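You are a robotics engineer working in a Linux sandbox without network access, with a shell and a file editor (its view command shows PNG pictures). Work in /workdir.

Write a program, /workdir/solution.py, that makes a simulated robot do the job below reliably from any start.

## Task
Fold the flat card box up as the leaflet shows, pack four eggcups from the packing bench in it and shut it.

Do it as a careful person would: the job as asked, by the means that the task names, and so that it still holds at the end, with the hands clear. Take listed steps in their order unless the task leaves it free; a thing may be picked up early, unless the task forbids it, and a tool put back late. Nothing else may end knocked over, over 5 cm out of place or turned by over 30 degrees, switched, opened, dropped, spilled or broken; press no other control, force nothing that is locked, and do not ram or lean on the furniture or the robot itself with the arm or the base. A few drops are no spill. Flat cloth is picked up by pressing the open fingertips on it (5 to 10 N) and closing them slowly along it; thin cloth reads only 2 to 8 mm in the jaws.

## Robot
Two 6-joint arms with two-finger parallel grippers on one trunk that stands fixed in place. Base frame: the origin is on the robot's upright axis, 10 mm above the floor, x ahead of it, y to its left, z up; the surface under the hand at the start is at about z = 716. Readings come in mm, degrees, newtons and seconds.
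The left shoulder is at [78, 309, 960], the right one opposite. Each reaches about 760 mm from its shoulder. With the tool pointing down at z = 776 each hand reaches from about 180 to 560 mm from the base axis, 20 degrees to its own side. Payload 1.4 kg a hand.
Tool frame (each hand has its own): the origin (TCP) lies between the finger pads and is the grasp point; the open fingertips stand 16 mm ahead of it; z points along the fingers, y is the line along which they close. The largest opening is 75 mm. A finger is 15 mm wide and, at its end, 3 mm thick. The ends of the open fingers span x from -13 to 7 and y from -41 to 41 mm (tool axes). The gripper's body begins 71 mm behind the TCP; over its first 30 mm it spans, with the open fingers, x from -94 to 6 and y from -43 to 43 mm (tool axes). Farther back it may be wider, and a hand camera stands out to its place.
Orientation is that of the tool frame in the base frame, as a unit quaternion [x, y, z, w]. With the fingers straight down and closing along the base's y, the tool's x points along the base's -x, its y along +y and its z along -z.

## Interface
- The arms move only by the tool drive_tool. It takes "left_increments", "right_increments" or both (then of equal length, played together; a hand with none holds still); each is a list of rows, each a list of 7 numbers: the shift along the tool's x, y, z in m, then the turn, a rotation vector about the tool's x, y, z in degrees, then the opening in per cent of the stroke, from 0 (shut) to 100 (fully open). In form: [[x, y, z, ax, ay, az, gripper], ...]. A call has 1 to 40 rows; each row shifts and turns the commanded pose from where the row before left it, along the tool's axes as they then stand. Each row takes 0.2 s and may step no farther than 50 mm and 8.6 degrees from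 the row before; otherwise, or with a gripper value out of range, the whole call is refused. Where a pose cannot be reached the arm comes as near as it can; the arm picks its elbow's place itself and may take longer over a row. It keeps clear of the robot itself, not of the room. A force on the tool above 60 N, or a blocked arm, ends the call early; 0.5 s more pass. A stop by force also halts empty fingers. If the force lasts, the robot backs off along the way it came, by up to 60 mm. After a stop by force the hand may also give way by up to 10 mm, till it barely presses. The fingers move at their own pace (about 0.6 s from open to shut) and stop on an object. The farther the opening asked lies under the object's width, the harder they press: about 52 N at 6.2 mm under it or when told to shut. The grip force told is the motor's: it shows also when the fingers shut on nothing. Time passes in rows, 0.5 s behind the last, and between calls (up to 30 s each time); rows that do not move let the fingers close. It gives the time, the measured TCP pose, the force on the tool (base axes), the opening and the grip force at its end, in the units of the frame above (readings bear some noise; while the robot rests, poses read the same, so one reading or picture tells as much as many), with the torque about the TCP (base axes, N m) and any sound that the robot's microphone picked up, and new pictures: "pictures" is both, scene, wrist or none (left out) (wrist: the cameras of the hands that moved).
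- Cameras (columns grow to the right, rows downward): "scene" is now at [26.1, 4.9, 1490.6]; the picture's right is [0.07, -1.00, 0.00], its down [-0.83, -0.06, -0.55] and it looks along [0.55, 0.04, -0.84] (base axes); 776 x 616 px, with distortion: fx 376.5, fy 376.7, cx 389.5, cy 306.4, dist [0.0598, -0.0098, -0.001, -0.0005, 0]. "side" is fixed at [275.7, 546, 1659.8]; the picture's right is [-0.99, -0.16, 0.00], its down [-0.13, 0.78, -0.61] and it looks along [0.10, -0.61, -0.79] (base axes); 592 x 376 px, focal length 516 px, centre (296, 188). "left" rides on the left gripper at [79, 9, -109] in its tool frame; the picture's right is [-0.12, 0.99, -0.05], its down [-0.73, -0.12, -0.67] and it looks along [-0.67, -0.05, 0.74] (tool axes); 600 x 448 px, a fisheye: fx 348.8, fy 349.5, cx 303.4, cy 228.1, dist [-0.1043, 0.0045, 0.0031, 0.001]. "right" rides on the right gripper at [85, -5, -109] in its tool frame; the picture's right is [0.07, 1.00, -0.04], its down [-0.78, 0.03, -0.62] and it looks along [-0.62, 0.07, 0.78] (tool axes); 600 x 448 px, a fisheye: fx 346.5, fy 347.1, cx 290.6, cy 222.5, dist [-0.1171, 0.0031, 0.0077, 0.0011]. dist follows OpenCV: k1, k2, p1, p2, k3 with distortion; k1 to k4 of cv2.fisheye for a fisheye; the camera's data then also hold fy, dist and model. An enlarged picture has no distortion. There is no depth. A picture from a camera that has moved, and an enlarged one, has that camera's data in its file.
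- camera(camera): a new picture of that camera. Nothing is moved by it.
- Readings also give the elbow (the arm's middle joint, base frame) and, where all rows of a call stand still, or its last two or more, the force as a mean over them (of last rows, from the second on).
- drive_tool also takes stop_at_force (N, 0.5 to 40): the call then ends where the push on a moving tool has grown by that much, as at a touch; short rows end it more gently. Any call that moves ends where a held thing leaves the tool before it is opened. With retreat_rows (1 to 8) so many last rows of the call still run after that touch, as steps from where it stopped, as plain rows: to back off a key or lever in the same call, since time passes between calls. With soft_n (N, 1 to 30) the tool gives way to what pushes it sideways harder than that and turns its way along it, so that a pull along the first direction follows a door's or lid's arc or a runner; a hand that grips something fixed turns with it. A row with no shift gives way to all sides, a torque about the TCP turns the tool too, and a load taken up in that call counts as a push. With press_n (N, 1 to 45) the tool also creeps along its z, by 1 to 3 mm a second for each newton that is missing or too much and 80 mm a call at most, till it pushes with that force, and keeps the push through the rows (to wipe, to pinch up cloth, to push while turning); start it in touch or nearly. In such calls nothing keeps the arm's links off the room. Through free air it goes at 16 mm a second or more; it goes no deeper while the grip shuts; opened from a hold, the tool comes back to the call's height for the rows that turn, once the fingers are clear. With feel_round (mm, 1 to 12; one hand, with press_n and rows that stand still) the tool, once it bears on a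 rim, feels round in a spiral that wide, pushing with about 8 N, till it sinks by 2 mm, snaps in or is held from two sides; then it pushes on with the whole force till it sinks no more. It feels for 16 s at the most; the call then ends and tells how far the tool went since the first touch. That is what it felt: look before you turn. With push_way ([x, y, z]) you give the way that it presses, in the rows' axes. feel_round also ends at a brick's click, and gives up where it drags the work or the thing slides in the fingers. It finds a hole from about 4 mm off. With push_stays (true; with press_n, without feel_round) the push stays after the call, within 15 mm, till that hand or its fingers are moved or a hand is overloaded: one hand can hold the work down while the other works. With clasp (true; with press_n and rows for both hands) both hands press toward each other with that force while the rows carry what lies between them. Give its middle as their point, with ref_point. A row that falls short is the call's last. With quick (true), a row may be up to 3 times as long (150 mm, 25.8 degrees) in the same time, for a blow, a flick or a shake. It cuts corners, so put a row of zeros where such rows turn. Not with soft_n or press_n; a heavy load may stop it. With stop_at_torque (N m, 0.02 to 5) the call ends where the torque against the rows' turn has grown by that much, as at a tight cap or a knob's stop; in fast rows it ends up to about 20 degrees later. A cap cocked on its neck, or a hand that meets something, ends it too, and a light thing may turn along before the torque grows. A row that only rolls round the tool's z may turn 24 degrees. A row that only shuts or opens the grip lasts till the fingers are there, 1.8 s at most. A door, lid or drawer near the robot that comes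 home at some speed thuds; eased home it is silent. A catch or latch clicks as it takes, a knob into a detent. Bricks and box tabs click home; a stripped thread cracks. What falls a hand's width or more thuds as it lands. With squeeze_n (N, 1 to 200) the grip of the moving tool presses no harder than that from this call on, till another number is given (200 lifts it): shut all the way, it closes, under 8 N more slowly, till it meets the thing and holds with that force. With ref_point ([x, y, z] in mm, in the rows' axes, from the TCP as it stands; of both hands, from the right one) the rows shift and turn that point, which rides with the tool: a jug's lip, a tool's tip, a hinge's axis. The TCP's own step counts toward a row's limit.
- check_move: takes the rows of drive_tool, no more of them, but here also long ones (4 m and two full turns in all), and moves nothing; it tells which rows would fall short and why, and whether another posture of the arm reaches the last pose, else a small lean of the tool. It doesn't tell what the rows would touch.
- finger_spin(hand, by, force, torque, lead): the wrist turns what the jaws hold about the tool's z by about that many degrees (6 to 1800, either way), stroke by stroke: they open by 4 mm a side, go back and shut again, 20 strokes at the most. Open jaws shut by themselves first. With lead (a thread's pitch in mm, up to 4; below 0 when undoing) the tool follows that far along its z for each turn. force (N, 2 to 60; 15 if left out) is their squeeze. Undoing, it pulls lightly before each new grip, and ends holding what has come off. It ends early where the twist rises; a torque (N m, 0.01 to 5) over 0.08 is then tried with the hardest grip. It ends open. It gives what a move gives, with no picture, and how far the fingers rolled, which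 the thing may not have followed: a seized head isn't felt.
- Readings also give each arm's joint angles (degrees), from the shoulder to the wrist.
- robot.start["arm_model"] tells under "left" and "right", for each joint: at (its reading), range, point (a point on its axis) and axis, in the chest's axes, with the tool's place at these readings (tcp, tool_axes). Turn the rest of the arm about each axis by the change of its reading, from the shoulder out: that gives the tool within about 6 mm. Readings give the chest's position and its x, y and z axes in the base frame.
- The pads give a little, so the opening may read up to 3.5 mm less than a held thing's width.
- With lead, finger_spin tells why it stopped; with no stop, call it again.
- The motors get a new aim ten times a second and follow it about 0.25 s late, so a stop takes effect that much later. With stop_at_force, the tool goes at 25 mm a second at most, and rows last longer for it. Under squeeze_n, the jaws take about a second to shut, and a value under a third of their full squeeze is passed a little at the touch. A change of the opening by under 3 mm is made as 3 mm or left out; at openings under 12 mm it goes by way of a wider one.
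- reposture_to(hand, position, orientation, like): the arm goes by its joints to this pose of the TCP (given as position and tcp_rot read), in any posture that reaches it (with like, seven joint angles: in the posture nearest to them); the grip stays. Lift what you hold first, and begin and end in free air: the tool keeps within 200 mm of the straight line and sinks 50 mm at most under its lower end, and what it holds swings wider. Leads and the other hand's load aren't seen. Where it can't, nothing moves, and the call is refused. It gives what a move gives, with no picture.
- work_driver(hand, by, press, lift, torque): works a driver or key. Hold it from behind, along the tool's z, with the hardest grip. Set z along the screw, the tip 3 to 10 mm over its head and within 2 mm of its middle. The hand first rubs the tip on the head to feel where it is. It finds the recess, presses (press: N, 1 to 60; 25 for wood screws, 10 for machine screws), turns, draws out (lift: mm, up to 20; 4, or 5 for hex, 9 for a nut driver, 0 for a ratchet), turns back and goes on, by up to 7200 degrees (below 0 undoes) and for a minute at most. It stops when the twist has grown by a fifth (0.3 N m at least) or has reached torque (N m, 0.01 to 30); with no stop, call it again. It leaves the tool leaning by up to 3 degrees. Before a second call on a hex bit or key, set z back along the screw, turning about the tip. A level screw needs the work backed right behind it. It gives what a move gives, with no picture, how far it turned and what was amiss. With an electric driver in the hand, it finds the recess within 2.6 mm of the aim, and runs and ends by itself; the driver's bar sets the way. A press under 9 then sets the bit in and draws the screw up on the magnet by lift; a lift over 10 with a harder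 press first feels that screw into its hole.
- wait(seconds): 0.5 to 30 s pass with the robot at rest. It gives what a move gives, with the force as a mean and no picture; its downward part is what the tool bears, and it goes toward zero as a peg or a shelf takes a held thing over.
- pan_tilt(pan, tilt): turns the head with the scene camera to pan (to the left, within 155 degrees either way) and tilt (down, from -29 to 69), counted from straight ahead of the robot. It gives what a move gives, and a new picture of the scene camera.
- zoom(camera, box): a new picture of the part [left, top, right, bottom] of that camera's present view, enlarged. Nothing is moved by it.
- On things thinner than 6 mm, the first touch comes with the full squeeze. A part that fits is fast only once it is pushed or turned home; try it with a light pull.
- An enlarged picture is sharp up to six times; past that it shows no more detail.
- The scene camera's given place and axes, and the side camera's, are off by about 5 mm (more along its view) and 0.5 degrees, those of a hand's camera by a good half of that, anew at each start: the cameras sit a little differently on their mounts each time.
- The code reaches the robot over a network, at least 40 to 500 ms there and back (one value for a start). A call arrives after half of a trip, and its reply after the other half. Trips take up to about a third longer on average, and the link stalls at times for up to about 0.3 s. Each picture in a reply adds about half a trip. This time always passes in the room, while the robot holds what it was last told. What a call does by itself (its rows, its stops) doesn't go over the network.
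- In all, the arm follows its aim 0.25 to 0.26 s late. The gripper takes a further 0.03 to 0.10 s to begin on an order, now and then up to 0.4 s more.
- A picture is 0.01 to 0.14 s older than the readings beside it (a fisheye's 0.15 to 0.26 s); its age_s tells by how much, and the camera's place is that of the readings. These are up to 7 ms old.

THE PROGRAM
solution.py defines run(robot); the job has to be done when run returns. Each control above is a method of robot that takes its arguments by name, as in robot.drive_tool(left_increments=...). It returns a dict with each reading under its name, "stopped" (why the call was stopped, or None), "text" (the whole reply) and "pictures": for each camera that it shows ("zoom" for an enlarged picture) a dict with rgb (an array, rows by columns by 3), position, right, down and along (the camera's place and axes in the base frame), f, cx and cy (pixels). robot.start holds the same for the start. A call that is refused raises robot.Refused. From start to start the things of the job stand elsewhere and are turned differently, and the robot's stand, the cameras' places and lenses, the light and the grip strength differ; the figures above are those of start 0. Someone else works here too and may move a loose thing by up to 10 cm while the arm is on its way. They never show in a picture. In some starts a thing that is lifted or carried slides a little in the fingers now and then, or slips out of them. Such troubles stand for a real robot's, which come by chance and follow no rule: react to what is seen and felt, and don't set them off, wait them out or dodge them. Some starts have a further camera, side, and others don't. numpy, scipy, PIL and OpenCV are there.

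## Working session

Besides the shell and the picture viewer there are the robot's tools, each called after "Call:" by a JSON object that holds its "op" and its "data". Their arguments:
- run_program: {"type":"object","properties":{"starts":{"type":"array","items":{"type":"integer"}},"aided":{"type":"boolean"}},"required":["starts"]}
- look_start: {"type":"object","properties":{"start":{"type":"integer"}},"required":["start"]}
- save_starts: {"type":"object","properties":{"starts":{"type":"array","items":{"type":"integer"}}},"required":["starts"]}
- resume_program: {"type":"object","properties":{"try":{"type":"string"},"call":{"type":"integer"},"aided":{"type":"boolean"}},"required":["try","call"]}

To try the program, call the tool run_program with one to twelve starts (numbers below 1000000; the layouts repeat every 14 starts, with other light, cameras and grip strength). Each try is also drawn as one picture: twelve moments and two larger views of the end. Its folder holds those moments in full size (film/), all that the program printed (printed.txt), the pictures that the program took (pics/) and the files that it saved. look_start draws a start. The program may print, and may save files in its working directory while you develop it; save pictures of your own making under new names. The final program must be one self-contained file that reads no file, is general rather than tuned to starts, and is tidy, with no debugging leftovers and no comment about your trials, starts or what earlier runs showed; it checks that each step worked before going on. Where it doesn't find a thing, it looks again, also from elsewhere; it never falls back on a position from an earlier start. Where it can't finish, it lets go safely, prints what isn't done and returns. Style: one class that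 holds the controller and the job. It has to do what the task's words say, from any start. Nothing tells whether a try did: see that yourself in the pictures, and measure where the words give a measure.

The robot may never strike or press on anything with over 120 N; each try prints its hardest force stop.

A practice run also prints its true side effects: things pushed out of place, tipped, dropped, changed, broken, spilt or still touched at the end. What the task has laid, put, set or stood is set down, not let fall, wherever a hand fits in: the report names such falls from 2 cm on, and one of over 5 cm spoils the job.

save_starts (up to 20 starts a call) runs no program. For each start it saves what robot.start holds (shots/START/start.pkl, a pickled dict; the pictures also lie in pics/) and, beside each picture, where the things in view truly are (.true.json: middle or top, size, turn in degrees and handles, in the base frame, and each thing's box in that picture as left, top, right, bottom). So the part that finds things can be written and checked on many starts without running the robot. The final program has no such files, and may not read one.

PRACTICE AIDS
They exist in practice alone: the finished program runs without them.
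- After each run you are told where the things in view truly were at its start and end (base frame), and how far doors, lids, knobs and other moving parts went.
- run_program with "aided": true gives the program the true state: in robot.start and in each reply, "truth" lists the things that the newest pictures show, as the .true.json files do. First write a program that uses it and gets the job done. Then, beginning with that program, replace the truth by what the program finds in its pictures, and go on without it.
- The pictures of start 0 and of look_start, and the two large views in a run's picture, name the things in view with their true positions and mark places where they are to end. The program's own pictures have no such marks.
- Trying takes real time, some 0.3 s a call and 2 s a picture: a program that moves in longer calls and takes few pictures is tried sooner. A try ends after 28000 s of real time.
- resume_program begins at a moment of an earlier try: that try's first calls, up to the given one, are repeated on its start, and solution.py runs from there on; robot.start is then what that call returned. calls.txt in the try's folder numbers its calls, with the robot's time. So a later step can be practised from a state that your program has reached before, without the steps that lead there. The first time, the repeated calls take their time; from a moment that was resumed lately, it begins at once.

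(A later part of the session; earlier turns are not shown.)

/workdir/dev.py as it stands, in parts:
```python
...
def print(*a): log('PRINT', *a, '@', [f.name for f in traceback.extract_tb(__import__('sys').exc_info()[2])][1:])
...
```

```bash
cd /workdir && sed -n '/checkpoint tuck_ears/,$p' runs/101_start172/log.txt | cut -c1-190 | head -90
```

```text
== checkpoint tuck_ears call 396 t 1019.9 T[384 -10 718 3 t0] inner=24.0 flap=22.2? FS=87.7 FFE=86.1 FBE=81.0 FW=21.5? NS=87.0 NFE=84.4 NBE=84.1 NW=23.1?
397 LOOK s178/233 [387.  -11.4   2. ] err [ 3.4 -1.6 -0.9] 
   ch raise_front 10
    . 401 up u -15.5 v 3 z 87.9 Fu -1.7 Fv -0.6 Fz -1.1 g 0.0 39 T[384 -10 718 3 t0] front=81.7 rim=7.5 inner=38.2 flap=22.2? FS=87.5 FFE=88.8 FBE=81.0 FW=21.5? NS=87.0 NFE=88.7 NBE=84.1 NW=
    . 402 off u 73.9 v -0 z 56.4 Fu -0.2 Fv 0.2 Fz -0.4 g 0.0 39 T[384 -10 718 3 t0] front=45.4 rim=1.4 inner=25.2 flap=22.2? FS=87.5 FFE=86.1 FBE=81.0 FW=21.5? NS=87.0 NFE=84.4 NBE=84.1 NW=
407 LOOK s171/257 l66/103 [387.1 -11.5   1.9] err [ 3.5 -1.7 -1. ] front=48(45) inner=22(25) 
   ch crease_hem 30
    . 410 pinch u 44.7 v 7 z 60.3 Fu 0.9 Fv 1.1 Fz 2.6 g 2.0 50 T[384 -10 718 3 t0] front=44.7 inner=24.1 flap=22.2? FS=87.5 FFE=86.1 FBE=81.0 FW=21.5? NS=87.0 NFE=84.4 NBE=84.1 NW=23.1?
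   !! gap 12 trunk 59
    . 412 broken u 41.2 v 6 z 44.0 Fu 0.8 Fv 0.0 Fz -1.9 g 2.0 50 T[384 -10 718 3 t0] front=24.3 rim=10.0 inner=87.3 flap=22.2? FS=87.5 FFE=86.1 FBE=81.0 FW=21.5? NS=87.0 NFE=84.4 NBE=84.1 N
    . 413 up u 18.5 v 7 z 71.9 Fu -0.9 Fv -0.2 Fz -0.5 g 2.0 50 T[384 -10 718 3 t0] front=63.2 rim=1.1 inner=43.7 flap=22.2? FS=87.4 FFE=86.8 FBE=81.0 FW=21.5? NS=87.0 NFE=86.5 NBE=84.1 NW=2
    . 414 off u -2.1 v 6 z 104.7 Fu 0.2 Fv -0.7 Fz -1.5 g 59.6 0 T[384 -10 718 3 t0] front=45.5 rim=1.2 inner=49.5 flap=22.2? FS=87.4 FFE=86.1 FBE=81.0 FW=21.5? NS=87.0 NFE=84.4 NBE=84.1 NW=
418 LOOK s169/256 l76/122 [387.4 -11.4   1.9] err [ 3.8 -1.6 -1. ] front=47(46) inner=50(50) 
    . 421 s 0 u 27.0 v -12 z 72.8 Fu 0.2 Fv -0.2 Fz 0.3 g 47.6 0 T[384 -10 718 3 t0] front=53.4 rim=1.2 inner=49.5 flap=22.2? FS=87.4 FFE=86.1 FBE=80.9 FW=21.5? NS=86.9 NFE=85.2 NBE=84.1 NW=
    . 422 s 4 u -20.5 v -9 z 50.2 Fu -0.9 Fv -1.1 Fz -6.0 g 26.8 0 T[384 -10 718 3 t0] front=90.5 rim=13.0 inner=109.3 flap=22.2? FS=87.3 FFE=90.2 FBE=80.9 FW=21.5? NS=86.9 NFE=90.2 NBE=84.1
    . 424 shut u -11.3 v -12 z 26.3 Fu 0.3 Fv -0.1 Fz -4.4 g 11.6 27 T[384 -10 718 3 t0] front=90.6 rim=45.4 inner=126.0 flap=22.2? FS=88.3 FFE=89.9 FBE=80.9 FW=21.5? NS=88.2 NFE=89.9 NBE=84
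    . 426 shut u -7.9 v -10 z 8.6 Fu 0.1 Fv -0.2 Fz -4.5 g 8.4 36 T[384 -10 718 3 t0] front=90.6 rim=57.3 inner=122.0 flap=22.2? FS=88.5 FFE=90.0 FBE=80.9 FW=21.5? NS=88.4 NFE=90.0 NBE=84.1 
    . 429 stop u -9.8 v 38 z 6.7 Fu 0.6 Fv -0.1 Fz -9.3 g 0.0 38 T[383 -10 718 2 t0] front=90.5 rim=58.4 inner=121.0 flap=22.2? FS=88.5 FFE=90.0 FBE=80.9 FW=21.5? NS=88.4 NFE=90.0 NBE=84.1 N
    . 429 left u -7.4 v -10 z 8.7 Fu 0.0 Fv -0.3 Fz -4.9 g 8.4 36 T[383 -10 718 2 t0] front=90.5 rim=58.4 inner=121.0 flap=22.2? FS=88.5 FFE=90.0 FBE=80.9 FW=21.5? NS=88.4 NFE=90.0 NBE=84.1 
    . 432 10 u -7.2 v 19 z 58.3 Fu 0.3 Fv 0.4 Fz -7.2 g 0.0 35 T[383 -10 718 2 t0] front=90.5 rim=62.8 inner=113.1 flap=22.2? FS=88.5 FFE=90.0 FBE=80.9 FW=21.5? NS=88.4 NFE=90.0 NBE=84.1 NW=
    . 433 push 7 u -9.8 v 38 z 9.6 Fu 4.0 Fv -0.6 Fz 0.3 g 0.0 39 T[383 -10 718 2 t0] front=90.5 rim=68.9 inner=107.5 flap=22.2? FS=88.5 FFE=90.1 FBE=80.9 FW=21.5? NS=88.4 NFE=90.1 NBE=84.1 
    . 433 40 u -4.4 v 21 z 54.6 Fu -1.8 Fv 0.9 Fz -31.9 g 0.0 34 T[383 -10 718 2 t0] front=90.5 rim=68.9 inner=107.5 flap=22.2? FS=88.5 FFE=90.1 FBE=80.9 FW=21.5? NS=88.4 NFE=90.1 NBE=84.1 N
    . 434 push 0 u -9.8 v 38 z 9.5 Fu 4.0 Fv -0.6 Fz 0.3 g 0.0 39 T[383 -10 718 2 t0] front=90.5 rim=68.9 inner=107.6 flap=22.2? FS=88.5 FFE=90.1 FBE=80.9 FW=21.5? NS=88.4 NFE=90.0 NBE=84.1 
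    . 434 40 u -4.4 v 21 z 54.6 Fu -1.8 Fv 0.9 Fz -31.9 g 0.0 34 T[383 -10 718 2 t0] front=90.5 rim=68.9 inner=107.6 flap=22.2? FS=88.5 FFE=90.1 FBE=80.9 FW=21.5? NS=88.4 NFE=90.0 NBE=84.1 N
    . 435 push 0 u -9.8 v 38 z 9.5 Fu 4.0 Fv -0.6 Fz 0.3 g 0.0 39 T[383 -10 718 2 t0] front=90.5 rim=68.9 inner=107.6 flap=22.2? FS=88.5 FFE=90.0 FBE=80.9 FW=21.5? NS=88.4 NFE=90.0 NBE=84.1 
    . 435 40 u -4.5 v 21 z 54.6 Fu -1.8 Fv 0.9 Fz -31.8 g 0.0 35 T[383 -10 718 2 t0] front=90.5 rim=68.9 inner=107.6 flap=22.2? FS=88.5 FFE=90.0 FBE=80.9 FW=21.5? NS=88.4 NFE=90.0 NBE=84.1 N
    . 436 push 0 u -9.8 v 38 z 9.5 Fu 4.0 Fv -0.6 Fz 0.3 g 0.0 38 T[383 -10 718 2 t0] front=90.5 rim=68.9 inner=107.6 flap=22.2? FS=88.5 FFE=90.0 FBE=80.9 FW=21.5? NS=88.4 NFE=90.0 NBE=84.1 
    . 436 40 u -4.5 v 21 z 54.6 Fu -1.8 Fv 0.9 Fz -31.8 g 0.0 34 T[383 -10 718 2 t0] front=90.5 rim=68.9 inner=107.6 flap=22.2? FS=88.5 FFE=90.0 FBE=80.9 FW=21.5? NS=88.4 NFE=90.0 NBE=84.1 N
    . 437 push 8 u -9.3 v 38 z 9.9 Fu 4.0 Fv -0.4 Fz 0.7 g 0.0 39 T[383 -10 718 2 t0] front=90.5 rim=68.9 inner=107.8 flap=22.2? FS=88.5 FFE=90.1 FBE=80.9 FW=21.5? NS=88.4 NFE=90.1 NBE=84.1 
    . 437 40 u -4.5 v 21 z 54.6 Fu -1.9 Fv 1.1 Fz -31.4 g 0.0 34 T[383 -10 718 2 t0] front=90.5 rim=68.9 inner=107.8 flap=22.2? FS=88.5 FFE=90.1 FBE=80.9 FW=21.5? NS=88.4 NFE=90.1 NBE=84.1 N
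    . 438 push 0 u -9.4 v 38 z 9.8 Fu 4.4 Fv -0.5 Fz 0.2 g 0.0 38 T[383 -10 718 2 t0] front=90.5 rim=68.9 inner=107.9 flap=22.2? FS=88.5 FFE=90.1 FBE=80.9 FW=21.5? NS=88.4 NFE=90.1 NBE=84.1 
    . 438 40 u -4.4 v 21 z 54.6 Fu -1.9 Fv 1.1 Fz -31.3 g 0.0 34 T[383 -10 718 2 t0] front=90.5 rim=68.9 inner=107.9 flap=22.2? FS=88.5 FFE=90.1 FBE=80.9 FW=21.5? NS=88.4 NFE=90.1 NBE=84.1 N
    . 439 push 0 u -9.4 v 38 z 9.8 Fu 4.4 Fv -0.5 Fz 0.2 g 0.0 39 T[383 -10 718 2 t0] front=90.5 rim=68.9 inner=108.0 flap=22.2? FS=88.5 FFE=90.1 FBE=80.9 FW=21.5? NS=88.4 NFE=90.1 NBE=84.1 
    . 439 40 u -4.4 v 21 z 54.6 Fu -1.9 Fv 1.1 Fz -31.3 g 0.0 34 T[383 -10 718 2 t0] front=90.5 rim=68.9 inner=108.0 flap=22.2? FS=88.5 FFE=90.1 FBE=80.9 FW=21.5? NS=88.4 NFE=90.1 NBE=84.1 N
    . 440 push 0 u -9.4 v 38 z 9.8 Fu 4.1 Fv -0.4 Fz 0.6 g 0.0 39 T[383 -10 718 2 t0] front=90.5 rim=68.9 inner=108.1 flap=22.2? FS=88.5 FFE=90.1 FBE=80.9 FW=21.5? NS=88.4 NFE=90.1 NBE=84.1 
    . 440 40 u -4.4 v 21 z 54.6 Fu -1.8 Fv 1.1 Fz -31.1 g 0.0 34 T[383 -10 718 2 t0] front=90.5 rim=68.9 inner=108.1 flap=22.2? FS=88.5 FFE=90.1 FBE=80.9 FW=21.5? NS=88.4 NFE=90.1 NBE=84.1 N
    . 442 off u -6.8 v 19 z 89.0 Fu 0.2 Fv 0.0 Fz -0.3 g 0.0 34 T[385 -12 718 2 t0] front=87.6 rim=56.6 inner=96.1 flap=22.2? FS=88.5 FFE=89.4 FBE=80.9 FW=21.5? NS=88.5 NFE=89.4 NBE=84.0 NW=
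PRINT While trying to raise the front wall and roll the inner wall into its slots: the tabs have not clicked into their slots @ ['fold_front']
446 LOOK s222/319 [387.8  -1.1  -0.1] err [ 2.8 -2.1 -1.1] 
448 LOOK s226/317 [387.4  -1.   -0.1] err [ 2.4 -2.  -1.1] 
452 LOOK s140/223 [387.3  -1.4  -0.1] err [ 2.5 -2.  -0.6] 
    . 455 s 0 u 25.2 v -11 z 71.9 Fu 1.5 Fv 0.5 Fz 0.2 g 47.6 0 T[385 1 718 1 t0] front=52.1 rim=39.5 inner=72.6 flap=22.2? FS=88.5 FFE=86.2 FBE=80.8 FW=21.5? NS=88.5 NFE=86.2 NBE=84.0 NW=23
    . 456 s 4 u -22.0 v -8 z 46.8 Fu -0.7 Fv -1.1 Fz -5.7 g 30.4 13 T[385 1 718 1 t0] front=78.3 rim=21.0 inner=103.8 flap=22.2? FS=92.0 FFE=95.0 FBE=80.8 FW=21.5? NS=91.8 NFE=89.3 NBE=84.0 
    . 458 shut u -7.6 v -8 z 9.7 Fu 0.5 Fv 0.0 Fz -1.3 g 8.4 37 T[385 1 718 1 t0] front=90.6 rim=57.3 inner=122.0 flap=22.2? FS=91.7 FFE=89.9 FBE=80.8 FW=21.5? NS=91.8 NFE=89.9 NBE=84.0 NW=2
    . 461 stop u -10.7 v 37 z 6.7 Fu 1.0 Fv -0.0 Fz -9.1 g 0.0 39 T[385 1 719 1 t0] front=90.5 rim=58.4 inner=121.0 flap=22.2? FS=91.7 FFE=89.9 FBE=80.8 FW=21.5? NS=91.8 NFE=89.9 NBE=83.9 NW
    . 461 left u -7.3 v -8 z 9.6 Fu 0.4 Fv -0.1 Fz -1.7 g 8.4 37 T[385 1 719 1 t0] front=90.5 rim=58.4 inner=121.0 flap=22.2? FS=91.7 FFE=89.9 FBE=80.8 FW=21.5? NS=91.8 NFE=89.9 NBE=83.9 NW=
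    . 464 10 u -6.1 v 19 z 58.3 Fu -0.3 Fv -0.0 Fz -8.4 g 0.0 35 T[385 1 718 1 t0] front=89.9 rim=63.9 inner=111.3 flap=22.2? FS=91.7 FFE=89.6 FBE=80.8 FW=21.5? NS=91.7 NFE=89.6 NBE=83.9 NW=
    . 465 push 7 u -6.5 v 38 z 10.3 Fu 2.7 Fv -0.4 Fz 0.6 g 0.0 38 T[385 1 718 1 t0] front=90.1 rim=69.2 inner=110.8 flap=22.2? FS=91.7 FFE=89.7 FBE=80.8 FW=21.5? NS=91.7 NFE=89.7 NBE=83.9 N
    . 465 40 u -5.4 v 23 z 54.8 Fu -1.4 Fv 0.9 Fz -30.7 g 0.0 35 T[385 1 718 1 t0] front=90.1 rim=69.2 inner=110.8 flap=22.2? FS=91.7 FFE=89.7 FBE=80.8 FW=21.5? NS=91.7 NFE=89.7 NBE=83.9 NW=
    . 466 push 0 u -6.4 v 38 z 10.3 Fu 2.6 Fv -0.4 Fz 0.6 g 0.0 39 T[385 1 718 1 t0] front=89.9 rim=70.8 inner=109.3 flap=22.2? FS=91.7 FFE=89.6 FBE=80.8 FW=21.5? NS=91.7 NFE=89.6 NBE=83.9 N
    . 466 40 u -5.3 v 23 z 54.7 Fu -1.4 Fv 0.9 Fz -30.7 g 0.0 34 T[385 1 718 1 t0] front=89.9 rim=70.8 inner=109.3 flap=22.2? FS=91.7 FFE=89.6 FBE=80.8 FW=21.5? NS=91.7 NFE=89.6 NBE=83.9 NW=
    . 467 push 0 u -6.4 v 38 z 10.3 Fu 2.6 Fv -0.4 Fz 0.6 g 0.0 38 T[385 1 718 1 t0] front=89.9 rim=70.9 inner=109.2 flap=22.2? FS=91.7 FFE=89.6 FBE=80.8 FW=21.5? NS=91.7 NFE=89.6 NBE=83.9 N
    . 467 40 u -5.1 v 23 z 54.7 Fu -1.5 Fv 0.9 Fz -31.2 g 0.0 34 T[385 1 718 1 t0] front=89.9 rim=70.9 inner=109.2 flap=22.2? FS=91.7 FFE=89.6 FBE=80.8 FW=21.5? NS=91.7 NFE=89.6 NBE=83.9 NW=
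    . 468 push 0 u -6.4 v 38 z 10.3 Fu 2.6 Fv -0.4 Fz 0.6 g 0.0 38 T[385 1 718 1 t0] front=89.9 rim=71.0 inner=109.1 flap=22.2? FS=91.7 FFE=89.6 FBE=80.8 FW=21.5? NS=91.7 NFE=89.6 NBE=83.9 N
    . 468 40 u -5.1 v 23 z 54.7 Fu -1.5 Fv 0.9 Fz -31.2 g 0.0 34 T[385 1 718 1 t0] front=89.9 rim=71.0 inner=109.1 flap=22.2? FS=91.7 FFE=89.6 FBE=80.8 FW=21.5? NS=91.7 NFE=89.6 NBE=83.9 NW=
    . 469 push 8 u -6.5 v 38 z 10.5 Fu 2.6 Fv -0.2 Fz 1.1 g 0.0 39 T[385 1 718 1 t0] front=89.9 rim=70.6 inner=109.5 flap=22.2? FS=91.7 FFE=89.6 FBE=80.8 FW=21.5? NS=91.7 NFE=89.6 NBE=83.9 N
    . 469 40 u -5.1 v 22 z 54.6 Fu -1.8 Fv 0.9 Fz -31.0 g 0.0 34 T[385 1 718 1 t0] front=89.9 rim=70.6 inner=109.5 flap=22.2? FS=91.7 FFE=89.6 FBE=80.8 FW=21.5? NS=91.7 NFE=89.6 NBE=83.9 NW=
    . 470 push 0 u -6.4 v 38 z 10.6 Fu 2.6 Fv -0.2 Fz 1.1 g 0.0 39 T[385 1 718 1 t0] front=89.9 rim=70.8 inner=109.3 flap=22.2? FS=91.7 FFE=89.6 FBE=80.8 FW=21.5? NS=91.7 NFE=89.6 NBE=83.9 N
    . 470 40 u -5.1 v 22 z 54.7 Fu -1.9 Fv 0.9 Fz -31.1 g 0.0 35 T[385 1 718 1 t0] front=89.9 rim=70.8 inner=109.3 flap=22.2? FS=91.7 FFE=89.6 FBE=80.8 FW=21.5? NS=91.7 NFE=89.6 NBE=83.9 NW=
    . 471 push 0 u -6.4 v 38 z 10.6 Fu 2.6 Fv -0.2 Fz 1.1 g 0.0 39 T[385 1 718 0 t0] front=89.9 rim=70.9 inner=109.2 flap=22.2? FS=91.7 FFE=89.6 FBE=80.8 FW=21.5? NS=91.7 NFE=89.6 NBE=83.9 N
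    . 471 40 u -5.1 v 22 z 54.7 Fu -1.9 Fv 0.9 Fz -31.2 g 0.0 35 T[385 1 718 0 t0] front=89.9 rim=70.9 inner=109.2 flap=22.2? FS=91.7 FFE=89.6 FBE=80.8 FW=21.5? NS=91.7 NFE=89.6 NBE=83.9 NW=
    . 472 push 0 u -6.5 v 38 z 10.6 Fu 2.6 Fv -0.2 Fz 1.1 g 0.0 39 T[385 1 718 0 t0] front=89.9 rim=70.9 inner=109.2 flap=22.2? FS=91.7 FFE=89.6 FBE=80.8 FW=21.5? NS=91.7 NFE=89.6 NBE=83.9 N
    . 472 40 u -5.2 v 22 z 54.7 Fu -1.9 Fv 0.9 Fz -31.1 g 0.0 35 T[385 1 718 0 t0] front=89.9 rim=70.9 inner=109.2 flap=22.2? FS=91.7 FFE=89.6 FBE=80.8 FW=21.5? NS=91.7 NFE=89.6 NBE=83.9 NW=
    . 474 off u -8.7 v 19 z 90.5 Fu -0.4 Fv -0.6 Fz -0.7 g 0.0 34 T[385 1 718 0 t0] front=62.5 rim=39.8 inner=78.0 flap=22.2? FS=91.4 FFE=88.8 FBE=80.8 FW=21.5? NS=91.7 NFE=88.8 NBE=83.9 NW=
PRINT While trying to raise the front wall and roll the inner wall into its slots: the tabs have not clicked into their slots @ ['fold_front']
478 LOOK s230/315 [387.7  -1.4  -0.2] err [ 2.7 -2.4 -0.2] 
480 LOOK s225/315 [387.4  -1.2  -0.2] err [ 2.4 -2.2 -0.2] 
484 LOOK s143/219 [387.3  -1.4  -0.2] err [ 2.5 -1.8 -0.7] 
    . 487 s 0 u 26.5 v -13 z 73.1 Fu -0.0 Fv -0.4 Fz -0.2 g 47.6 0 T[385 0 718 0 t0] front=52.2 rim=39.8 inner=72.6 flap=22.2? FS=91.3 FFE=88.4 FBE=80.8 FW=21.5? NS=91.7 NFE=88.5 NBE=83.9 NW
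    . 488 s 4 u -22.5 v -8 z 48.7 Fu -0.5 Fv -0.9 Fz -9.6 g 31.2 19 T[385 0 718 0 t0] front=77.7 rim=9.8 inner=110.7 flap=22.2? FS=92.0 FFE=100.4 FBE=80.8 FW=21.5? NS=91.7 NFE=89.3 NBE=83.9 
    . 490 shut u -22.5 v -10 z 45.4 Fu 0.5 Fv -1.6 Fz -12.7 g 23.6 26 T[385 0 718 0 t0] front=89.9 inner=125.4 flap=22.2? FS=92.0 FFE=100.2 FBE=80.8 FW=21.5? NS=91.7 NFE=89.6 NBE=83.9 NW=23.
    . 492 shut u -9.2 v -6 z 3.6 Fu 0.4 Fv -0.9 Fz -5.7 g 10.4 27 T[385 0 718 0 t0] front=90.6 rim=53.0 inner=124.0 flap=22.2? FS=91.8 FFE=90.0 FBE=80.8 FW=21.5? NS=91.7 NFE=90.0 NBE=83.9 NW
    . 495 stop u -7.5 v 39 z 6.7 Fu -1.5 Fv 0.2 Fz -8.1 g 0.0 38 T[385 1 718 0 t0] front=90.5 rim=58.2 inner=121.2 flap=22.2? FS=91.8 FFE=90.0 FBE=80.8 FW=21.5? NS=91.8 NFE=90.0 NBE=83.9 NW=
    . 495 left u -7.7 v -6 z 4.1 Fu 0.3 Fv -1.0 Fz -6.4 g 8.8 28 T[385 1 718 0 t0] front=90.5 rim=58.2 inner=121.2 flap=22.2? FS=91.8 FFE=90.0 FBE=80.8 FW=21.5? NS=91.8 NFE=90.0 NBE=83.9 NW=
    . 498 10 u -4.7 v 19 z 58.1 Fu -1.2 Fv -0.5 Fz -10.8 g 0.0 39 T[385 1 718 0 t0] front=90.4 rim=60.9 inner=116.0 flap=22.2? FS=91.7 FFE=89.9 FBE=80.8 FW=21.5? NS=91.7 NFE=89.9 NBE=83.9 NW
    . 499 push 7 u -6.4 v 38 z 10.8 Fu 1.6 Fv 0.0 Fz 1.1 g 0.0 39 T[385 1 718 0 t0] front=90.3 rim=68.3 inner=111.7 flap=22.2? FS=91.7 FFE=89.8 FBE=80.8 FW=21.5? NS=91.7 NFE=89.8 NBE=83.9 NW
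    . 499 40 u -3.0 v 22 z 54.9 Fu -3.0 Fv 0.2 Fz -34.9 g 0.0 39 T[385 1 718 0 t0] front=90.3 rim=68.3 inner=111.7 flap=22.2? FS=91.7 FFE=89.8 FBE=80.8 FW=21.5? NS=91.7 NFE=89.8 NBE=83.9 NW=
    . 500 push 0 u -6.4 v 38 z 10.9 Fu 1.6 Fv 0.0 Fz 1.1 g 0.0 38 T[385 1 718 0 t0] front=89.9 rim=70.8 inner=109.2 flap=22.2? FS=91.7 FFE=89.6 FBE=80.8 FW=21.5? NS=91.7 NFE=89.6 NBE=83.9 NW
    . 500 40 u -3.1 v 22 z 54.7 Fu -2.9 Fv 0.3 Fz -34.7 g 0.0 39 T[385 1 718 0 t0] front=89.9 rim=70.8 inner=109.2 flap=22.2? FS=91.7 FFE=89.6 FBE=80.8 FW=21.5? NS=91.7 NFE=89.6 NBE=83.9 NW=
    . 501 push 0 u -6.4 v 38 z 10.9 Fu 1.6 Fv 0.0 Fz 1.1 g 0.0 38 T[385 1 718 0 t0] front=89.9 rim=71.0 inner=109.1 flap=22.2? FS=91.7 FFE=89.6 FBE=80.8 FW=21.5? NS=91.7 NFE=89.6 NBE=83.9 NW
    . 501 40 u -3.1 v 22 z 54.7 Fu -2.9 Fv 0.3 Fz -34.7 g 0.0 39 T[385 1 718 0 t0] front=89.9 rim=71.0 inner=109.1 flap=22.2? FS=91.7 FFE=89.6 FBE=80.8 FW=21.5? NS=91.7 NFE=89.6 NBE=83.9 NW=
    . 502 push 0 u -6.4 v 38 z 10.9 Fu 1.6 Fv -0.0 Fz 1.0 g 0.0 38 T[385 1 718 0 t0] front=89.9 rim=71.0 inner=109.0 flap=22.2? FS=91.7 FFE=89.6 FBE=80.8 FW=21.5? NS=91.7 NFE=89.6 NBE=83.9 N
    . 502 40 u -3.1 v 22 z 54.6 Fu -2.9 Fv 0.3 Fz -34.7 g 0.0 39 T[385 1 718 0 t0] front=89.9 rim=71.0 inner=109.0 flap=22.2? FS=91.7 FFE=89.6 FBE=80.8 FW=21.5? NS=91.7 NFE=89.6 NBE=83.9 NW=
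    . 503 push 8 u -6.4 v 38 z 10.9 Fu 2.0 Fv -0.1 Fz 1.5 g 0.0 39 T[385 1 718 0 t0] front=89.9 rim=70.9 inner=109.2 flap=22.2? FS=91.7 FFE=89.6 FBE=80.8 FW=21.5? NS=91.7 NFE=89.6 NBE=83.9 N
    . 503 40 u -3.0 v 22 z 54.6 Fu -2.5 Fv 0.8 Fz -32.6 g 0.0 38 T[385 1 718 0 t0] front=89.9 rim=70.9 inner=109.2 flap=22.2? FS=91.7 FFE=89.6 FBE=80.8 FW=21.5? NS=91.7 NFE=89.6 NBE=83.9 NW=
    . 504 push 0 u -6.4 v 38 z 10.8 Fu 2.2 Fv -0.1 Fz 1.4 g 0.0 39 T[385 1 718 0 t0] front=89.9 rim=71.1 inner=109.0 flap=22.2? FS=91.7 FFE=89.6 FBE=80.8 FW=21.5? NS=91.7 NFE=89.6 NBE=83.9 N
    . 504 40 u -3.0 v 22 z 54.5 Fu -2.7 Fv 0.7 Fz -33.4 g 0.0 39 T[385 1 718 0 t0] front=89.9 rim=71.1 inner=109.0 flap=22.2? FS=91.7 FFE=89.6 FBE=80.8 FW=21.5? NS=91.7 NFE=89.6 NBE=83.9 NW=
    . 505 push 0 u -6.4 v 38 z 10.8 Fu 2.2 Fv -0.1 Fz 1.4 g 0.0 39 T[385 1 718 0 t0] front=89.9 rim=71.1 inner=109.0 flap=22.2? FS=91.7 FFE=89.6 FBE=80.8 FW=21.5? NS=91.7 NFE=89.6 NBE=83.9 N
    . 505 40 u -3.1 v 22 z 54.5 Fu -2.6 Fv 0.8 Fz -32.8 g 0.0 38 T[385 1 718 0 t0] front=89.9 rim=71.1 inner=109.0 flap=22.2? FS=91.7 FFE=89.6 FBE=80.8 FW=21.5? NS=91.7 NFE=89.6 NBE=83.9 NW=
    . 506 push 0 u -6.4 v 38 z 10.8 Fu 2.2 Fv -0.1 Fz 1.4 g 0.0 38 T[385 1 718 0 t0] front=89.9 rim=71.1 inner=109.0 flap=22.2? FS=91.7 FFE=89.6 FBE=80.8 FW=21.5? NS=91.7 NFE=89.6 NBE=83.9 N
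```

```bash
cd /workdir && cat la.py; ./py la.py 101; ./py la.py 092; ./py la.py 08
```

```text
import sys,glob,re
for a in sys.argv[1:]:
  for d in sorted(glob.glob('runs/%s_*'%a)):
    o=[]
    for l in open(d+'/log.txt'):
        m=re.search(r'\. \d+ (10|push \d+|40|p\d+) u (\S+) v (\S+) z (\S+) Fu (\S+) Fv \S+ Fz (\S+).*rim=([\d.]+)\?? inner=([\d.]+)',l)
        if m:
            u,v,z,fu,fz,r,i=map(float,m.groups()[1:])
            o.append('R(u%.0f z%.0f F%.1f/%.1f)'%(u,z,fu,fz) if 'push' in m[1] else 'L(u%.0f z%.0f F%.0f) %.0f/%.1f |'%(u,z,-fz,r,r+i-180))
        if 'click,' in l: o.append('CLICK')
        if 'PRINT' in l and o: break
    if o: print(d[5:8],d[-3:],*o)
101 163 L(u-4 z58 F8) 59/-2.8 | CLICK R(u-5 z10 F1.1/0.2) L(u-4 z51 F27) 87/0.5 |
101 172 L(u-7 z58 F7) 63/-4.1 | R(u-10 z10 F4.0/0.3) L(u-4 z55 F32) 69/-3.6 | R(u-10 z10 F4.0/0.3) L(u-4 z55 F32) 69/-3.5 | R(u-10 z10 F4.0/0.3) L(u-4 z55 F32) 69/-3.5 | R(u-10 z10 F4.0/0.3) L(u-4 z55 F32) 69/-3.5 | R(u-9 z10 F4.0/0.7) L(u-4 z55 F31) 69/-3.3 | R(u-9 z10 F4.4/0.2) L(u-4 z55 F31) 69/-3.2 | R(u-9 z10 F4.4/0.2) L(u-4 z55 F31) 69/-3.1 | R(u-9 z10 F4.1/0.6) L(u-4 z55 F31) 69/-3.0 |
101 173 L(u-7 z57 F7) 58/-2.2 | CLICK
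101 174 L(u-6 z58 F6) 62/-1.4 | CLICK R(u-7 z7 F1.9/2.1) L(u-7 z51 F27) 87/0.6 |
101 175 L(u-6 z58 F7) 60/-3.5 | CLICK R(u-7 z10 F3.8/0.2) L(u-8 z52 F27) 88/0.5 |
101 176 L(u-5 z58 F9) 57/-3.5 | CLICK
101 177 L(u-8 z58 F6) 59/-1.2 | CLICK R(u-6 z6 F0.8/1.5) L(u-7 z52 F28) 80/0.4 |
101 178 L(u-2 z56 F8) 58/-1.8 | R(u-5 z8 F0.9/1.9) L(u-8 z48 F23) 68/0.0 | CLICK R(u-5 z8 F0.8/1.9) L(u-8 z47 F22) 80/0.4 |
101 179 L(u-5 z57 F8) 59/-1.2 | R(u-7 z6 F1.9/1.3) L(u-8 z51 F29) 70/0.1 | CLICK R(u-7 z5 F1.8/1.3) L(u-8 z50 F28) 80/0.4 |
101 180 L(u-4 z58 F8) 59/-2.0 | CLICK R(u-7 z6 F3.2/0.6) L(u-4 z53 F30) 79/0.4 |
101 181 L(u-3 z58 F10) 58/-2.6 | R(u-7 z8 F3.4/-0.3) L(u-5 z52 F31) 75/0.2 | CLICK R(u-7 z8 F3.5/-0.3) L(u-5 z51 F31) 86/0.5 |
092 162 L(u-4 z58 F8) 57/-3.6 | CLICK R(u-5 z8 F1.6/0.1) L(u-8 z51 F28) 83/0.5 |
092 163 L(u-1 z57 F10) 58/-3.2 | CLICK R(u-4 z8 F3.3/0.7) L(u-0 z51 F33) 85/0.5 |
092 165 L(u-7 z57 F9) 59/-1.4 | CLICK R(u-8 z7 F0.5/1.4) L(u-10 z50 F28) 82/0.5 |
092 166 L(u-6 z57 F8) 61/-1.4 | CLICK R(u-9 z6 F1.6/1.0) L(u-8 z51 F26) 87/0.5 |
092 167 L(u-4 z58 F8) 59/-2.2 | CLICK R(u-7 z5 F2.0/1.6) L(u-5 z51 F30) 80/0.4 |
092 168 L(u-6 z57 F8) 58/-2.2 | R(u-6 z8 F2.1/0.9) L(u-8 z50 F26) 68/-0.1 | CLICK R(u-6 z8 F2.2/0.6) L(u-8 z49 F26) 80/0.4 |
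092 169 L(u-3 z58 F7) 60/-2.5 | CLICK R(u-7 z9 F3.2/0.6) L(u-3 z52 F26) 89/0.5 |
092 170 L(u-6 z56 F6) 59/-0.7 | R(u-6 z5 F2.4/1.9) L(u-9 z50 F26) 69/0.0 | CLICK R(u-6 z5 F2.3/1.9) L(u-9 z48 F27) 80/0.4 |
092 171 L(u-4 z57 F8) 59/-2.4 | CLICK R(u-7 z7 F2.1/1.5) L(u-5 z50 F28) 81/0.4 |
```

View /workdir/runs/101_start161/film.png

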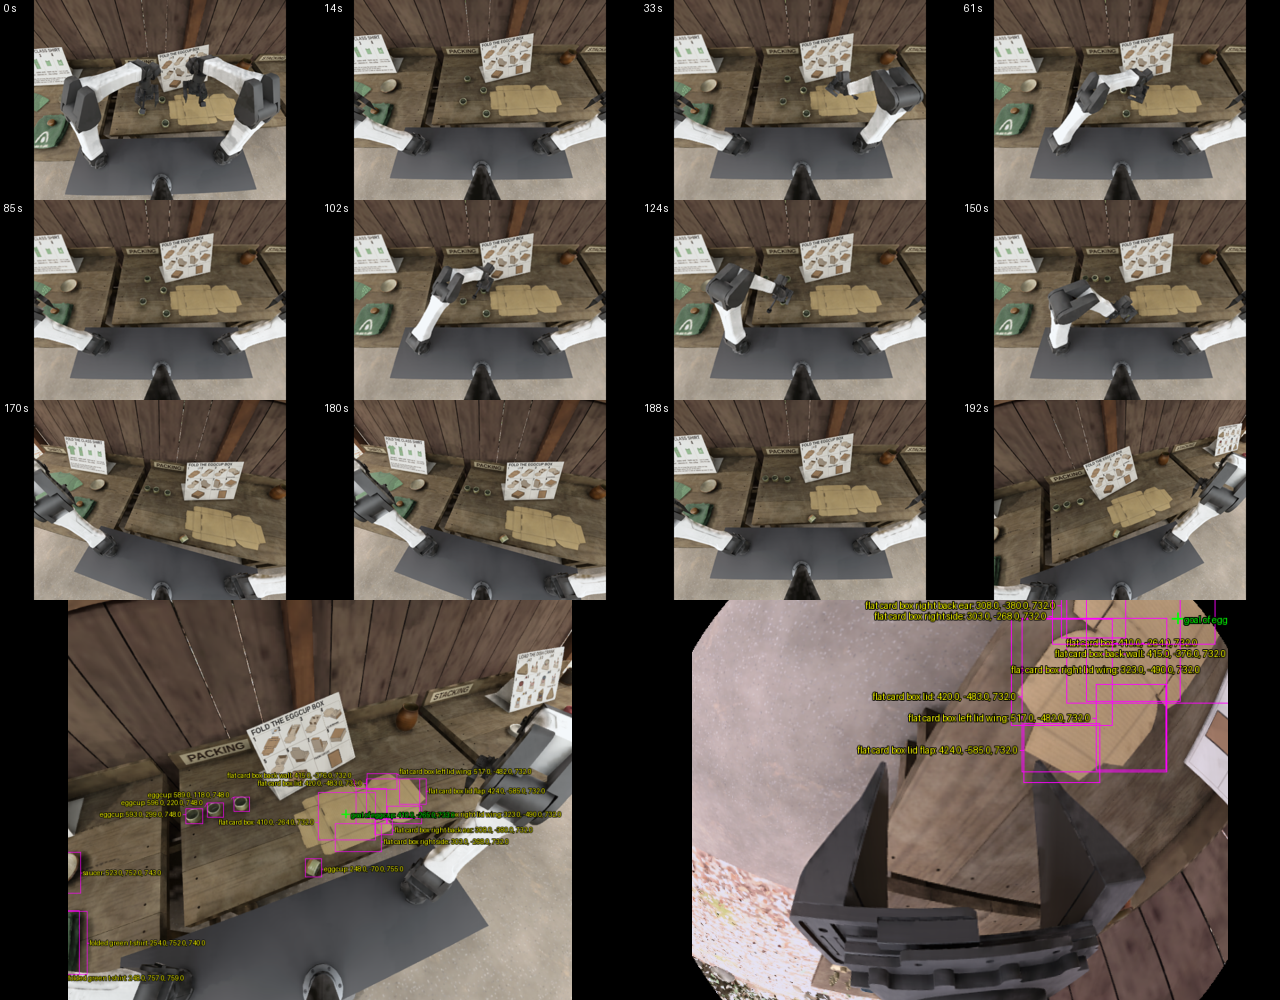

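```bash
cd /workdir && sed -n 58,72p runs/101_start161/calls.txt | cut -c1-260; grep -c "carry \[" runs/09[12]_*/log.txt runs/101_*/log.txt | awk -F: '{s+=$2} END {print s, "carries"}'; grep "carry \[.*False\|held thing" runs/0[89]*_*/log.txt runs/101_*/log.txt | cut -c1-150; ls runs/101_start161 runs/101_start161/film; head -16 runs/092_start161/log.txt | cut -c1-120; grep "carry \[" runs/092_start161/log.txt runs/101_start175/log.txt
```

```text
58 137.9 s drive_tool
59 139.4 s drive_tool
60 141.7 s drive_tool
61 146.7 s drive_tool
62 147.7 s drive_tool
63 148.0 s camera
64 150.4 s drive_tool
65 154.0 s drive_tool
66 156.0 s drive_tool
67 157.0 s reposture_to
68 158.1 s drive_tool
69 159.5 s drive_tool
70 166.6 s drive_tool
71 167.9 s pan_tilt
72 169.7 s pan_tilt
188 carries
runs/086_start148/log.txt:44 carry [519.  30.] [598. 300.] False
runs/086_start149/log.txt:   >> 607 stopped in row 5 (left hand): the held thing left the tool; the commanded pose is now the measured one
runs/086_start149/log.txt:610 carry [409. 359.] [440.5  27.2] False
runs/090_start158/log.txt:55 carry [452. 100.] [322. 360.] False
runs/090_start158/log.txt:   >> 435 stopped in row 9 (left hand): the held thing left the tool; the commanded pose is now the measured one
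runs/090_start159/log.txt:   >> 421 stopped in row 9 (left hand): the held thing left the tool; the commanded pose is now the measured one
runs/091_start164/log.txt:   >> 552 stopped in row 5 (left hand): the held thing left the tool; the commanded pose is now the measured one
runs/091_start164/log.txt:556 carry [585. 350.] [422.2 -24.8] False
runs/092_start162/log.txt:   >> 406 stopped in row 9 (left hand): the held thing left the tool; the commanded pose is now the measured one
runs/092_start163/log.txt:   >> 521 stopped in row 9 (left hand): the held thing left the tool; the commanded pose is now the measured one
runs/092_start165/log.txt:   >> 420 stopped in row 9 (left hand): the held thing left the tool; the commanded pose is now the measured one
runs/092_start166/log.txt:   >> 451 stopped in row 9 (left hand): the held thing left the tool; the commanded pose is now the measured one
runs/092_start170/log.txt:   >> 409 stopped in row 9 (left hand): the held thing left the tool; the commanded pose is now the measured one
runs/097_start161/log.txt:   >> 284 stopped in row 1 (right hand): the held thing left the tool; the commanded pose is now the measured one
runs/101_start161/log.txt:   >> 66 stopped in row 6 (left hand): the held thing left the tool; the commanded pose is now the measured one
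runs/101_start161/log.txt:69 carry [288. -33.] [670. 270.] False
runs/101_start163/log.txt:   >> 553 stopped in row 9 (left hand): the held thing left the tool; the commanded pose is now the measured one
runs/101_start173/log.txt:   >> 461 stopped in row 9 (left hand): the held thing left the tool; the commanded pose is now the measured one
runs/101_start174/log.txt:   >> 439 stopped in row 9 (left hand): the held thing left the tool; the commanded pose is now the measured one
runs/101_start175/log.txt:   >> 447 stopped in row 9 (left hand): the held thing left the tool; the commanded pose is now the measured one
runs/101_start176/log.txt:51 carry [515. 124.] [598. 222.] False
runs/101_start176/log.txt:   >> 435 stopped in row 9 (left hand): the held thing left the tool; the commanded pose is now the measured one
runs/101_start176/log.txt:   >> 592 stopped in row 1 (left hand): the held thing left the tool; the commanded pose is now the measured one
runs/101_start176/log.txt:595 carry [616.  51.] [359.9  27.2] False
runs/101_start177/log.txt:   >> 488 stopped in row 9 (left hand): the held thing left the tool; the commanded pose is now the measured one
runs/101_start179/log.txt:615 carry [340. 425.] [429.4 -42.2] False
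runs/101_start161:
calls.txt
film
film.png
log.txt
m038.pkl
p005.pkl
p005_scene.jpg
p006.pkl
p006_scene.jpg
p007.pkl
p007_scene.jpg
p010.pkl
p010_right.jpg
p011.pkl
p011_right.jpg
p012.pkl
p012_right.jpg
p014.pkl
p014_right.jpg
p016.pkl
p016_right.jpg
p018.pkl
p018_right.jpg
p020.pkl
p020_right.jpg
p022.pkl
p022_right.jpg
p024.pkl
p024_right.jpg
p028.pkl
p028_left.jpg
p030.pkl
p030_left.jpg
p032.pkl
p032_left.jpg
p034.pkl
p034_left.jpg
p037.pkl
p037_scene.jpg
p038.pkl
p038_scene.jpg
p041.pkl
p041_left.jpg
p052.pkl
p052_left.jpg
p063.pkl
p063_left.jpg
p071.pkl
p071_scene.jpg
p072.pkl
p072_scene.jpg
p073.pkl
p073_scene.jpg
p074.pkl
p074_scene.jpg
p075.pkl
p075_scene.jpg
p076.pkl
p076_scene.jpg
p077.pkl
p077_scene.jpg
p078.pkl
p078_scene.jpg
p079.pkl
p079_scene.jpg
p080.pkl
p080_scene.jpg
p081.pkl
p081_scene.jpg
p082.pkl
p082_scene.jpg
p083.pkl
p083_scene.jpg
pics
printed.txt
solution.py
t038.pkl

runs/101_start161/film:
00_0s.png
01_14s.png
02_33s.png
03_61s.png
04_85s.png
05_102s.png
06_124s.png
07_150s.png
08_170s.png
09_180s.png
10_188s.png
11_192s.png
   mount right [ 0.6 -2.7  2.5  0.1  0.  -0. ]
24 cal r175/177 r74/74 r110/115 r183/185 r204/214 r136/138 [ 411.3 -260.1  732.8    2.1] T[410 -264 732 2 t0] lid=0.0
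34 cal l202/202 l81/82 l273/276 l187/190 [ 412.3 -260.6  732.6    2. ] T[410 -264 732 2 t0] lid=0.0?
38 LOOK s337/341 [ 412.1 -260.8    2.1] err [ 1.8  2.9 -0.3] 
44 carry l [ 78.7 242.5  99.7] F [ 0.1 -0.   0.6] T[410 -264 732 2 t0] back=-0.0?
45 carry l [207.9 552.5 101.1] F [0.2 0.2 0.5] T[410 -264 732 2 t0] back=-0.0
46 carry l [208.1 553.   20.4] F [0.2 0.2 0.5] T[410 -264 732 2 t0] back=-0.0
47 carry l [209.5 553.   12.8] F [ 0.5  0.1 -0.7] T[410 -264 732 2 t0] back=-0.0
49 carry [481. -14.] [598. 300.] True
55 carry l [-17.2 398.  105.5] F [ 0.3 -0.3 -1. ] T[410 -264 732 2 t0] back=-0.0
56 carry l [206.8 474.  105.2] F [ 0.7 -0.  -1.1] T[410 -264 732 2 t0] back=-0.0
57 carry l [205.5 474.7  22.5] F [-0.6  0.3  1.9] T[410 -264 732 2 t0] back=-0.0
58 carry l [205.5 474.5  14.1] F [-0.3  0.2  1.2] T[410 -264 732 2 t0] back=-0.0
60 carry [383. 136.] [598. 222.] True
66 carry l [-112.9  225.2  102.5] F [-0.3  0.2  0.7] T[410 -264 732 2 t0] back=-0.0?
67 carry l [282.7 521.3  98.3] F [-1.6  0.3  2.7] T[410 -264 732 2 t0] back=-0.0
runs/092_start161/log.txt:49 carry [481. -14.] [598. 300.] True
runs/092_start161/log.txt:60 carry [383. 136.] [598. 222.] True
runs/092_start161/log.txt:71 carry [288. -33.] [670. 270.] True
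runs/101_start175/log.txt:49 carry [475. -17.] [598. 300.] True
runs/101_start175/log.txt:60 carry [378. 133.] [598. 222.] True
runs/101_start175/log.txt:71 carry [282. -35.] [652. 162.] True
runs/101_start175/log.txt:554 carry [592. 116.] [445.7 -46.3] True
runs/101_start175/log.txt:568 carry [603. 226.] [447.3  21.8] True
runs/101_start175/log.txt:582 carry [604. 302.] [373.6 -44.3] True
runs/101_start175/log.txt:596 carry [652. 164.] [375.4  23.7] True
```

```bash
cd /workdir && ./py - <<'EOF'
import cv2,numpy as np
a=cv2.imread('runs/101_start161/p063_left.jpg'); b=cv2.imread('runs/101_start161/p071_scene.jpg'); print(a.shape,b.shape)
c=cv2.resize(b[330:442,330:480],(600,448),interpolation=cv2.INTER_CUBIC)
cv2.imwrite('tmp/a.png',np.hstack([a,c]))
EOF
grep -B6 -A14 "592 stopped" runs/101_start176/log.txt | cut -c1-130; sed -n '/def find_cups/,/def find_edge/p' src/d_see.py
```

```text
(448, 600, 3) (616, 776, 3)
578 carry l [-30.7 -35.  105.5] F [-0.1 -0.1  0.8] T[392 -3 728 -1 t0] back=9.6
579 carry l [-31.6 -35.7  26. ] F [ 0.1 -0.1  0.5] T[392 -3 728 -1 t0] back=9.6
580 carry l [-32.6 -35.   14.7] F [-0.1  0.1  1. ] T[392 -3 728 -1 t0] back=9.6
582 carry [600. 204.] [358.9 -40.8] True
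585 LOOK s242/370 [395.4  -4.3  -0.8] err [ 3.4 -1.3  0.2] 
591 carry l [226.4  54.8  96.4] F [-0.3  0.5  1. ] T[392 -3 728 -1 t0] back=9.6
   >> 592 stopped in row 1 (left hand): the held thing left the tool; the commanded pose is now the measured one
594 carry l [-26.4  31.4 105.3] F [-0.4  0.1  0.7] T[392 -3 728 -1 t0] back=9.6
595 carry [616.  51.] [359.9  27.2] False
598 LOOK s243/370 [395.4  -4.3  -0.8] err [ 3.4 -1.3  0.2] 
604 carry l [223.   47.7  94.6] F [-1.2  0.7  2.2] T[392 -3 728 -1 t0] back=9.6
605 carry l [-28.6  33.1 104. ] F [ 0.1 -0.1  0.2] T[392 -3 728 -1 t0] back=9.6
606 carry l [-29.4  34.2  24.1] F [-0.7  0.3  1.2] T[392 -3 728 -1 t0] back=9.6
607 carry l [-27.4  31.7  14.6] F [-0.3  0.3  0.1] T[392 -3 728 -1 t0] back=9.6
609 carry [615.  43.] [359.9  27.2] True
612 LOOK s255/370 [395.4  -4.3  -0.8] err [ 3.4 -1.3  0.2] 
== checkpoint pack call 612 t 1590.0 T[392 -3 728 -1 t0] front=89.5? rim=82.2? inner=96.9? back=9.6? flap=61.4 FS=88.9? FFE=89.6? 
   lid [ 8.6  0.6 61.6] 252 370 [ 8.7  0.6 61.7]
   lid (33, 4, 60) 156 356 [17.1 -5.6 59.4]
   lid (45, 22, 60) 0 413 [45. 22. 60.]
   lid (50, 45, 60) 142 353 [50.1 45.1 60.3]
    def find_cups(self, picture, middle=(480, 100), half=400):
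        """The feet of the eggcups about a place, the clearest first.  Each shows as a light ring with a dark inside."""
        def shifted(image, by):
            return np.roll(image, -np.round(by[:2]).astype(int), (0, 1))

        corner = np.subtract(middle[:2], half)
        view = self.bench_map(picture, CUP_HEIGHT, corner, (2 * half, 2 * half), 1.0)
        light, rings = np.log(cv2.GaussianBlur(view[..., 1:].mean(2), (0, 0), 1.2) + 20), np.zeros((4, *view.shape[:2]))
        for out in map(heading, range(0, 360, 10)):
            ridge = np.clip(light - np.maximum(shifted(light, -6 * out) + 0.05, shifted(light, 5 * out)), -0.05, 0.2)
            rings += [shifted(ridge, radius * out) / (36 * 0.2) for radius in (20, 21.5, 23, 24.5)]
        score, cups = cv2.GaussianBlur(rings.max(0), (0, 0), 1), []
        while score.max() > 0.3:
            at = np.unravel_index(score.argmax(), score.shape)
            self.scores = getattr(self, "scores", []) + [score.max()]  # DEV
            cups.append(np.r_[corner + at, self.state[BOX[2]]])
            cv2.circle(score, (int(at[1]), int(at[0])), 40, 0, -1)
        self.rest = score.max()  # DEV
        return cups

    def find_edge(self, picture, inward, middle, least):
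```

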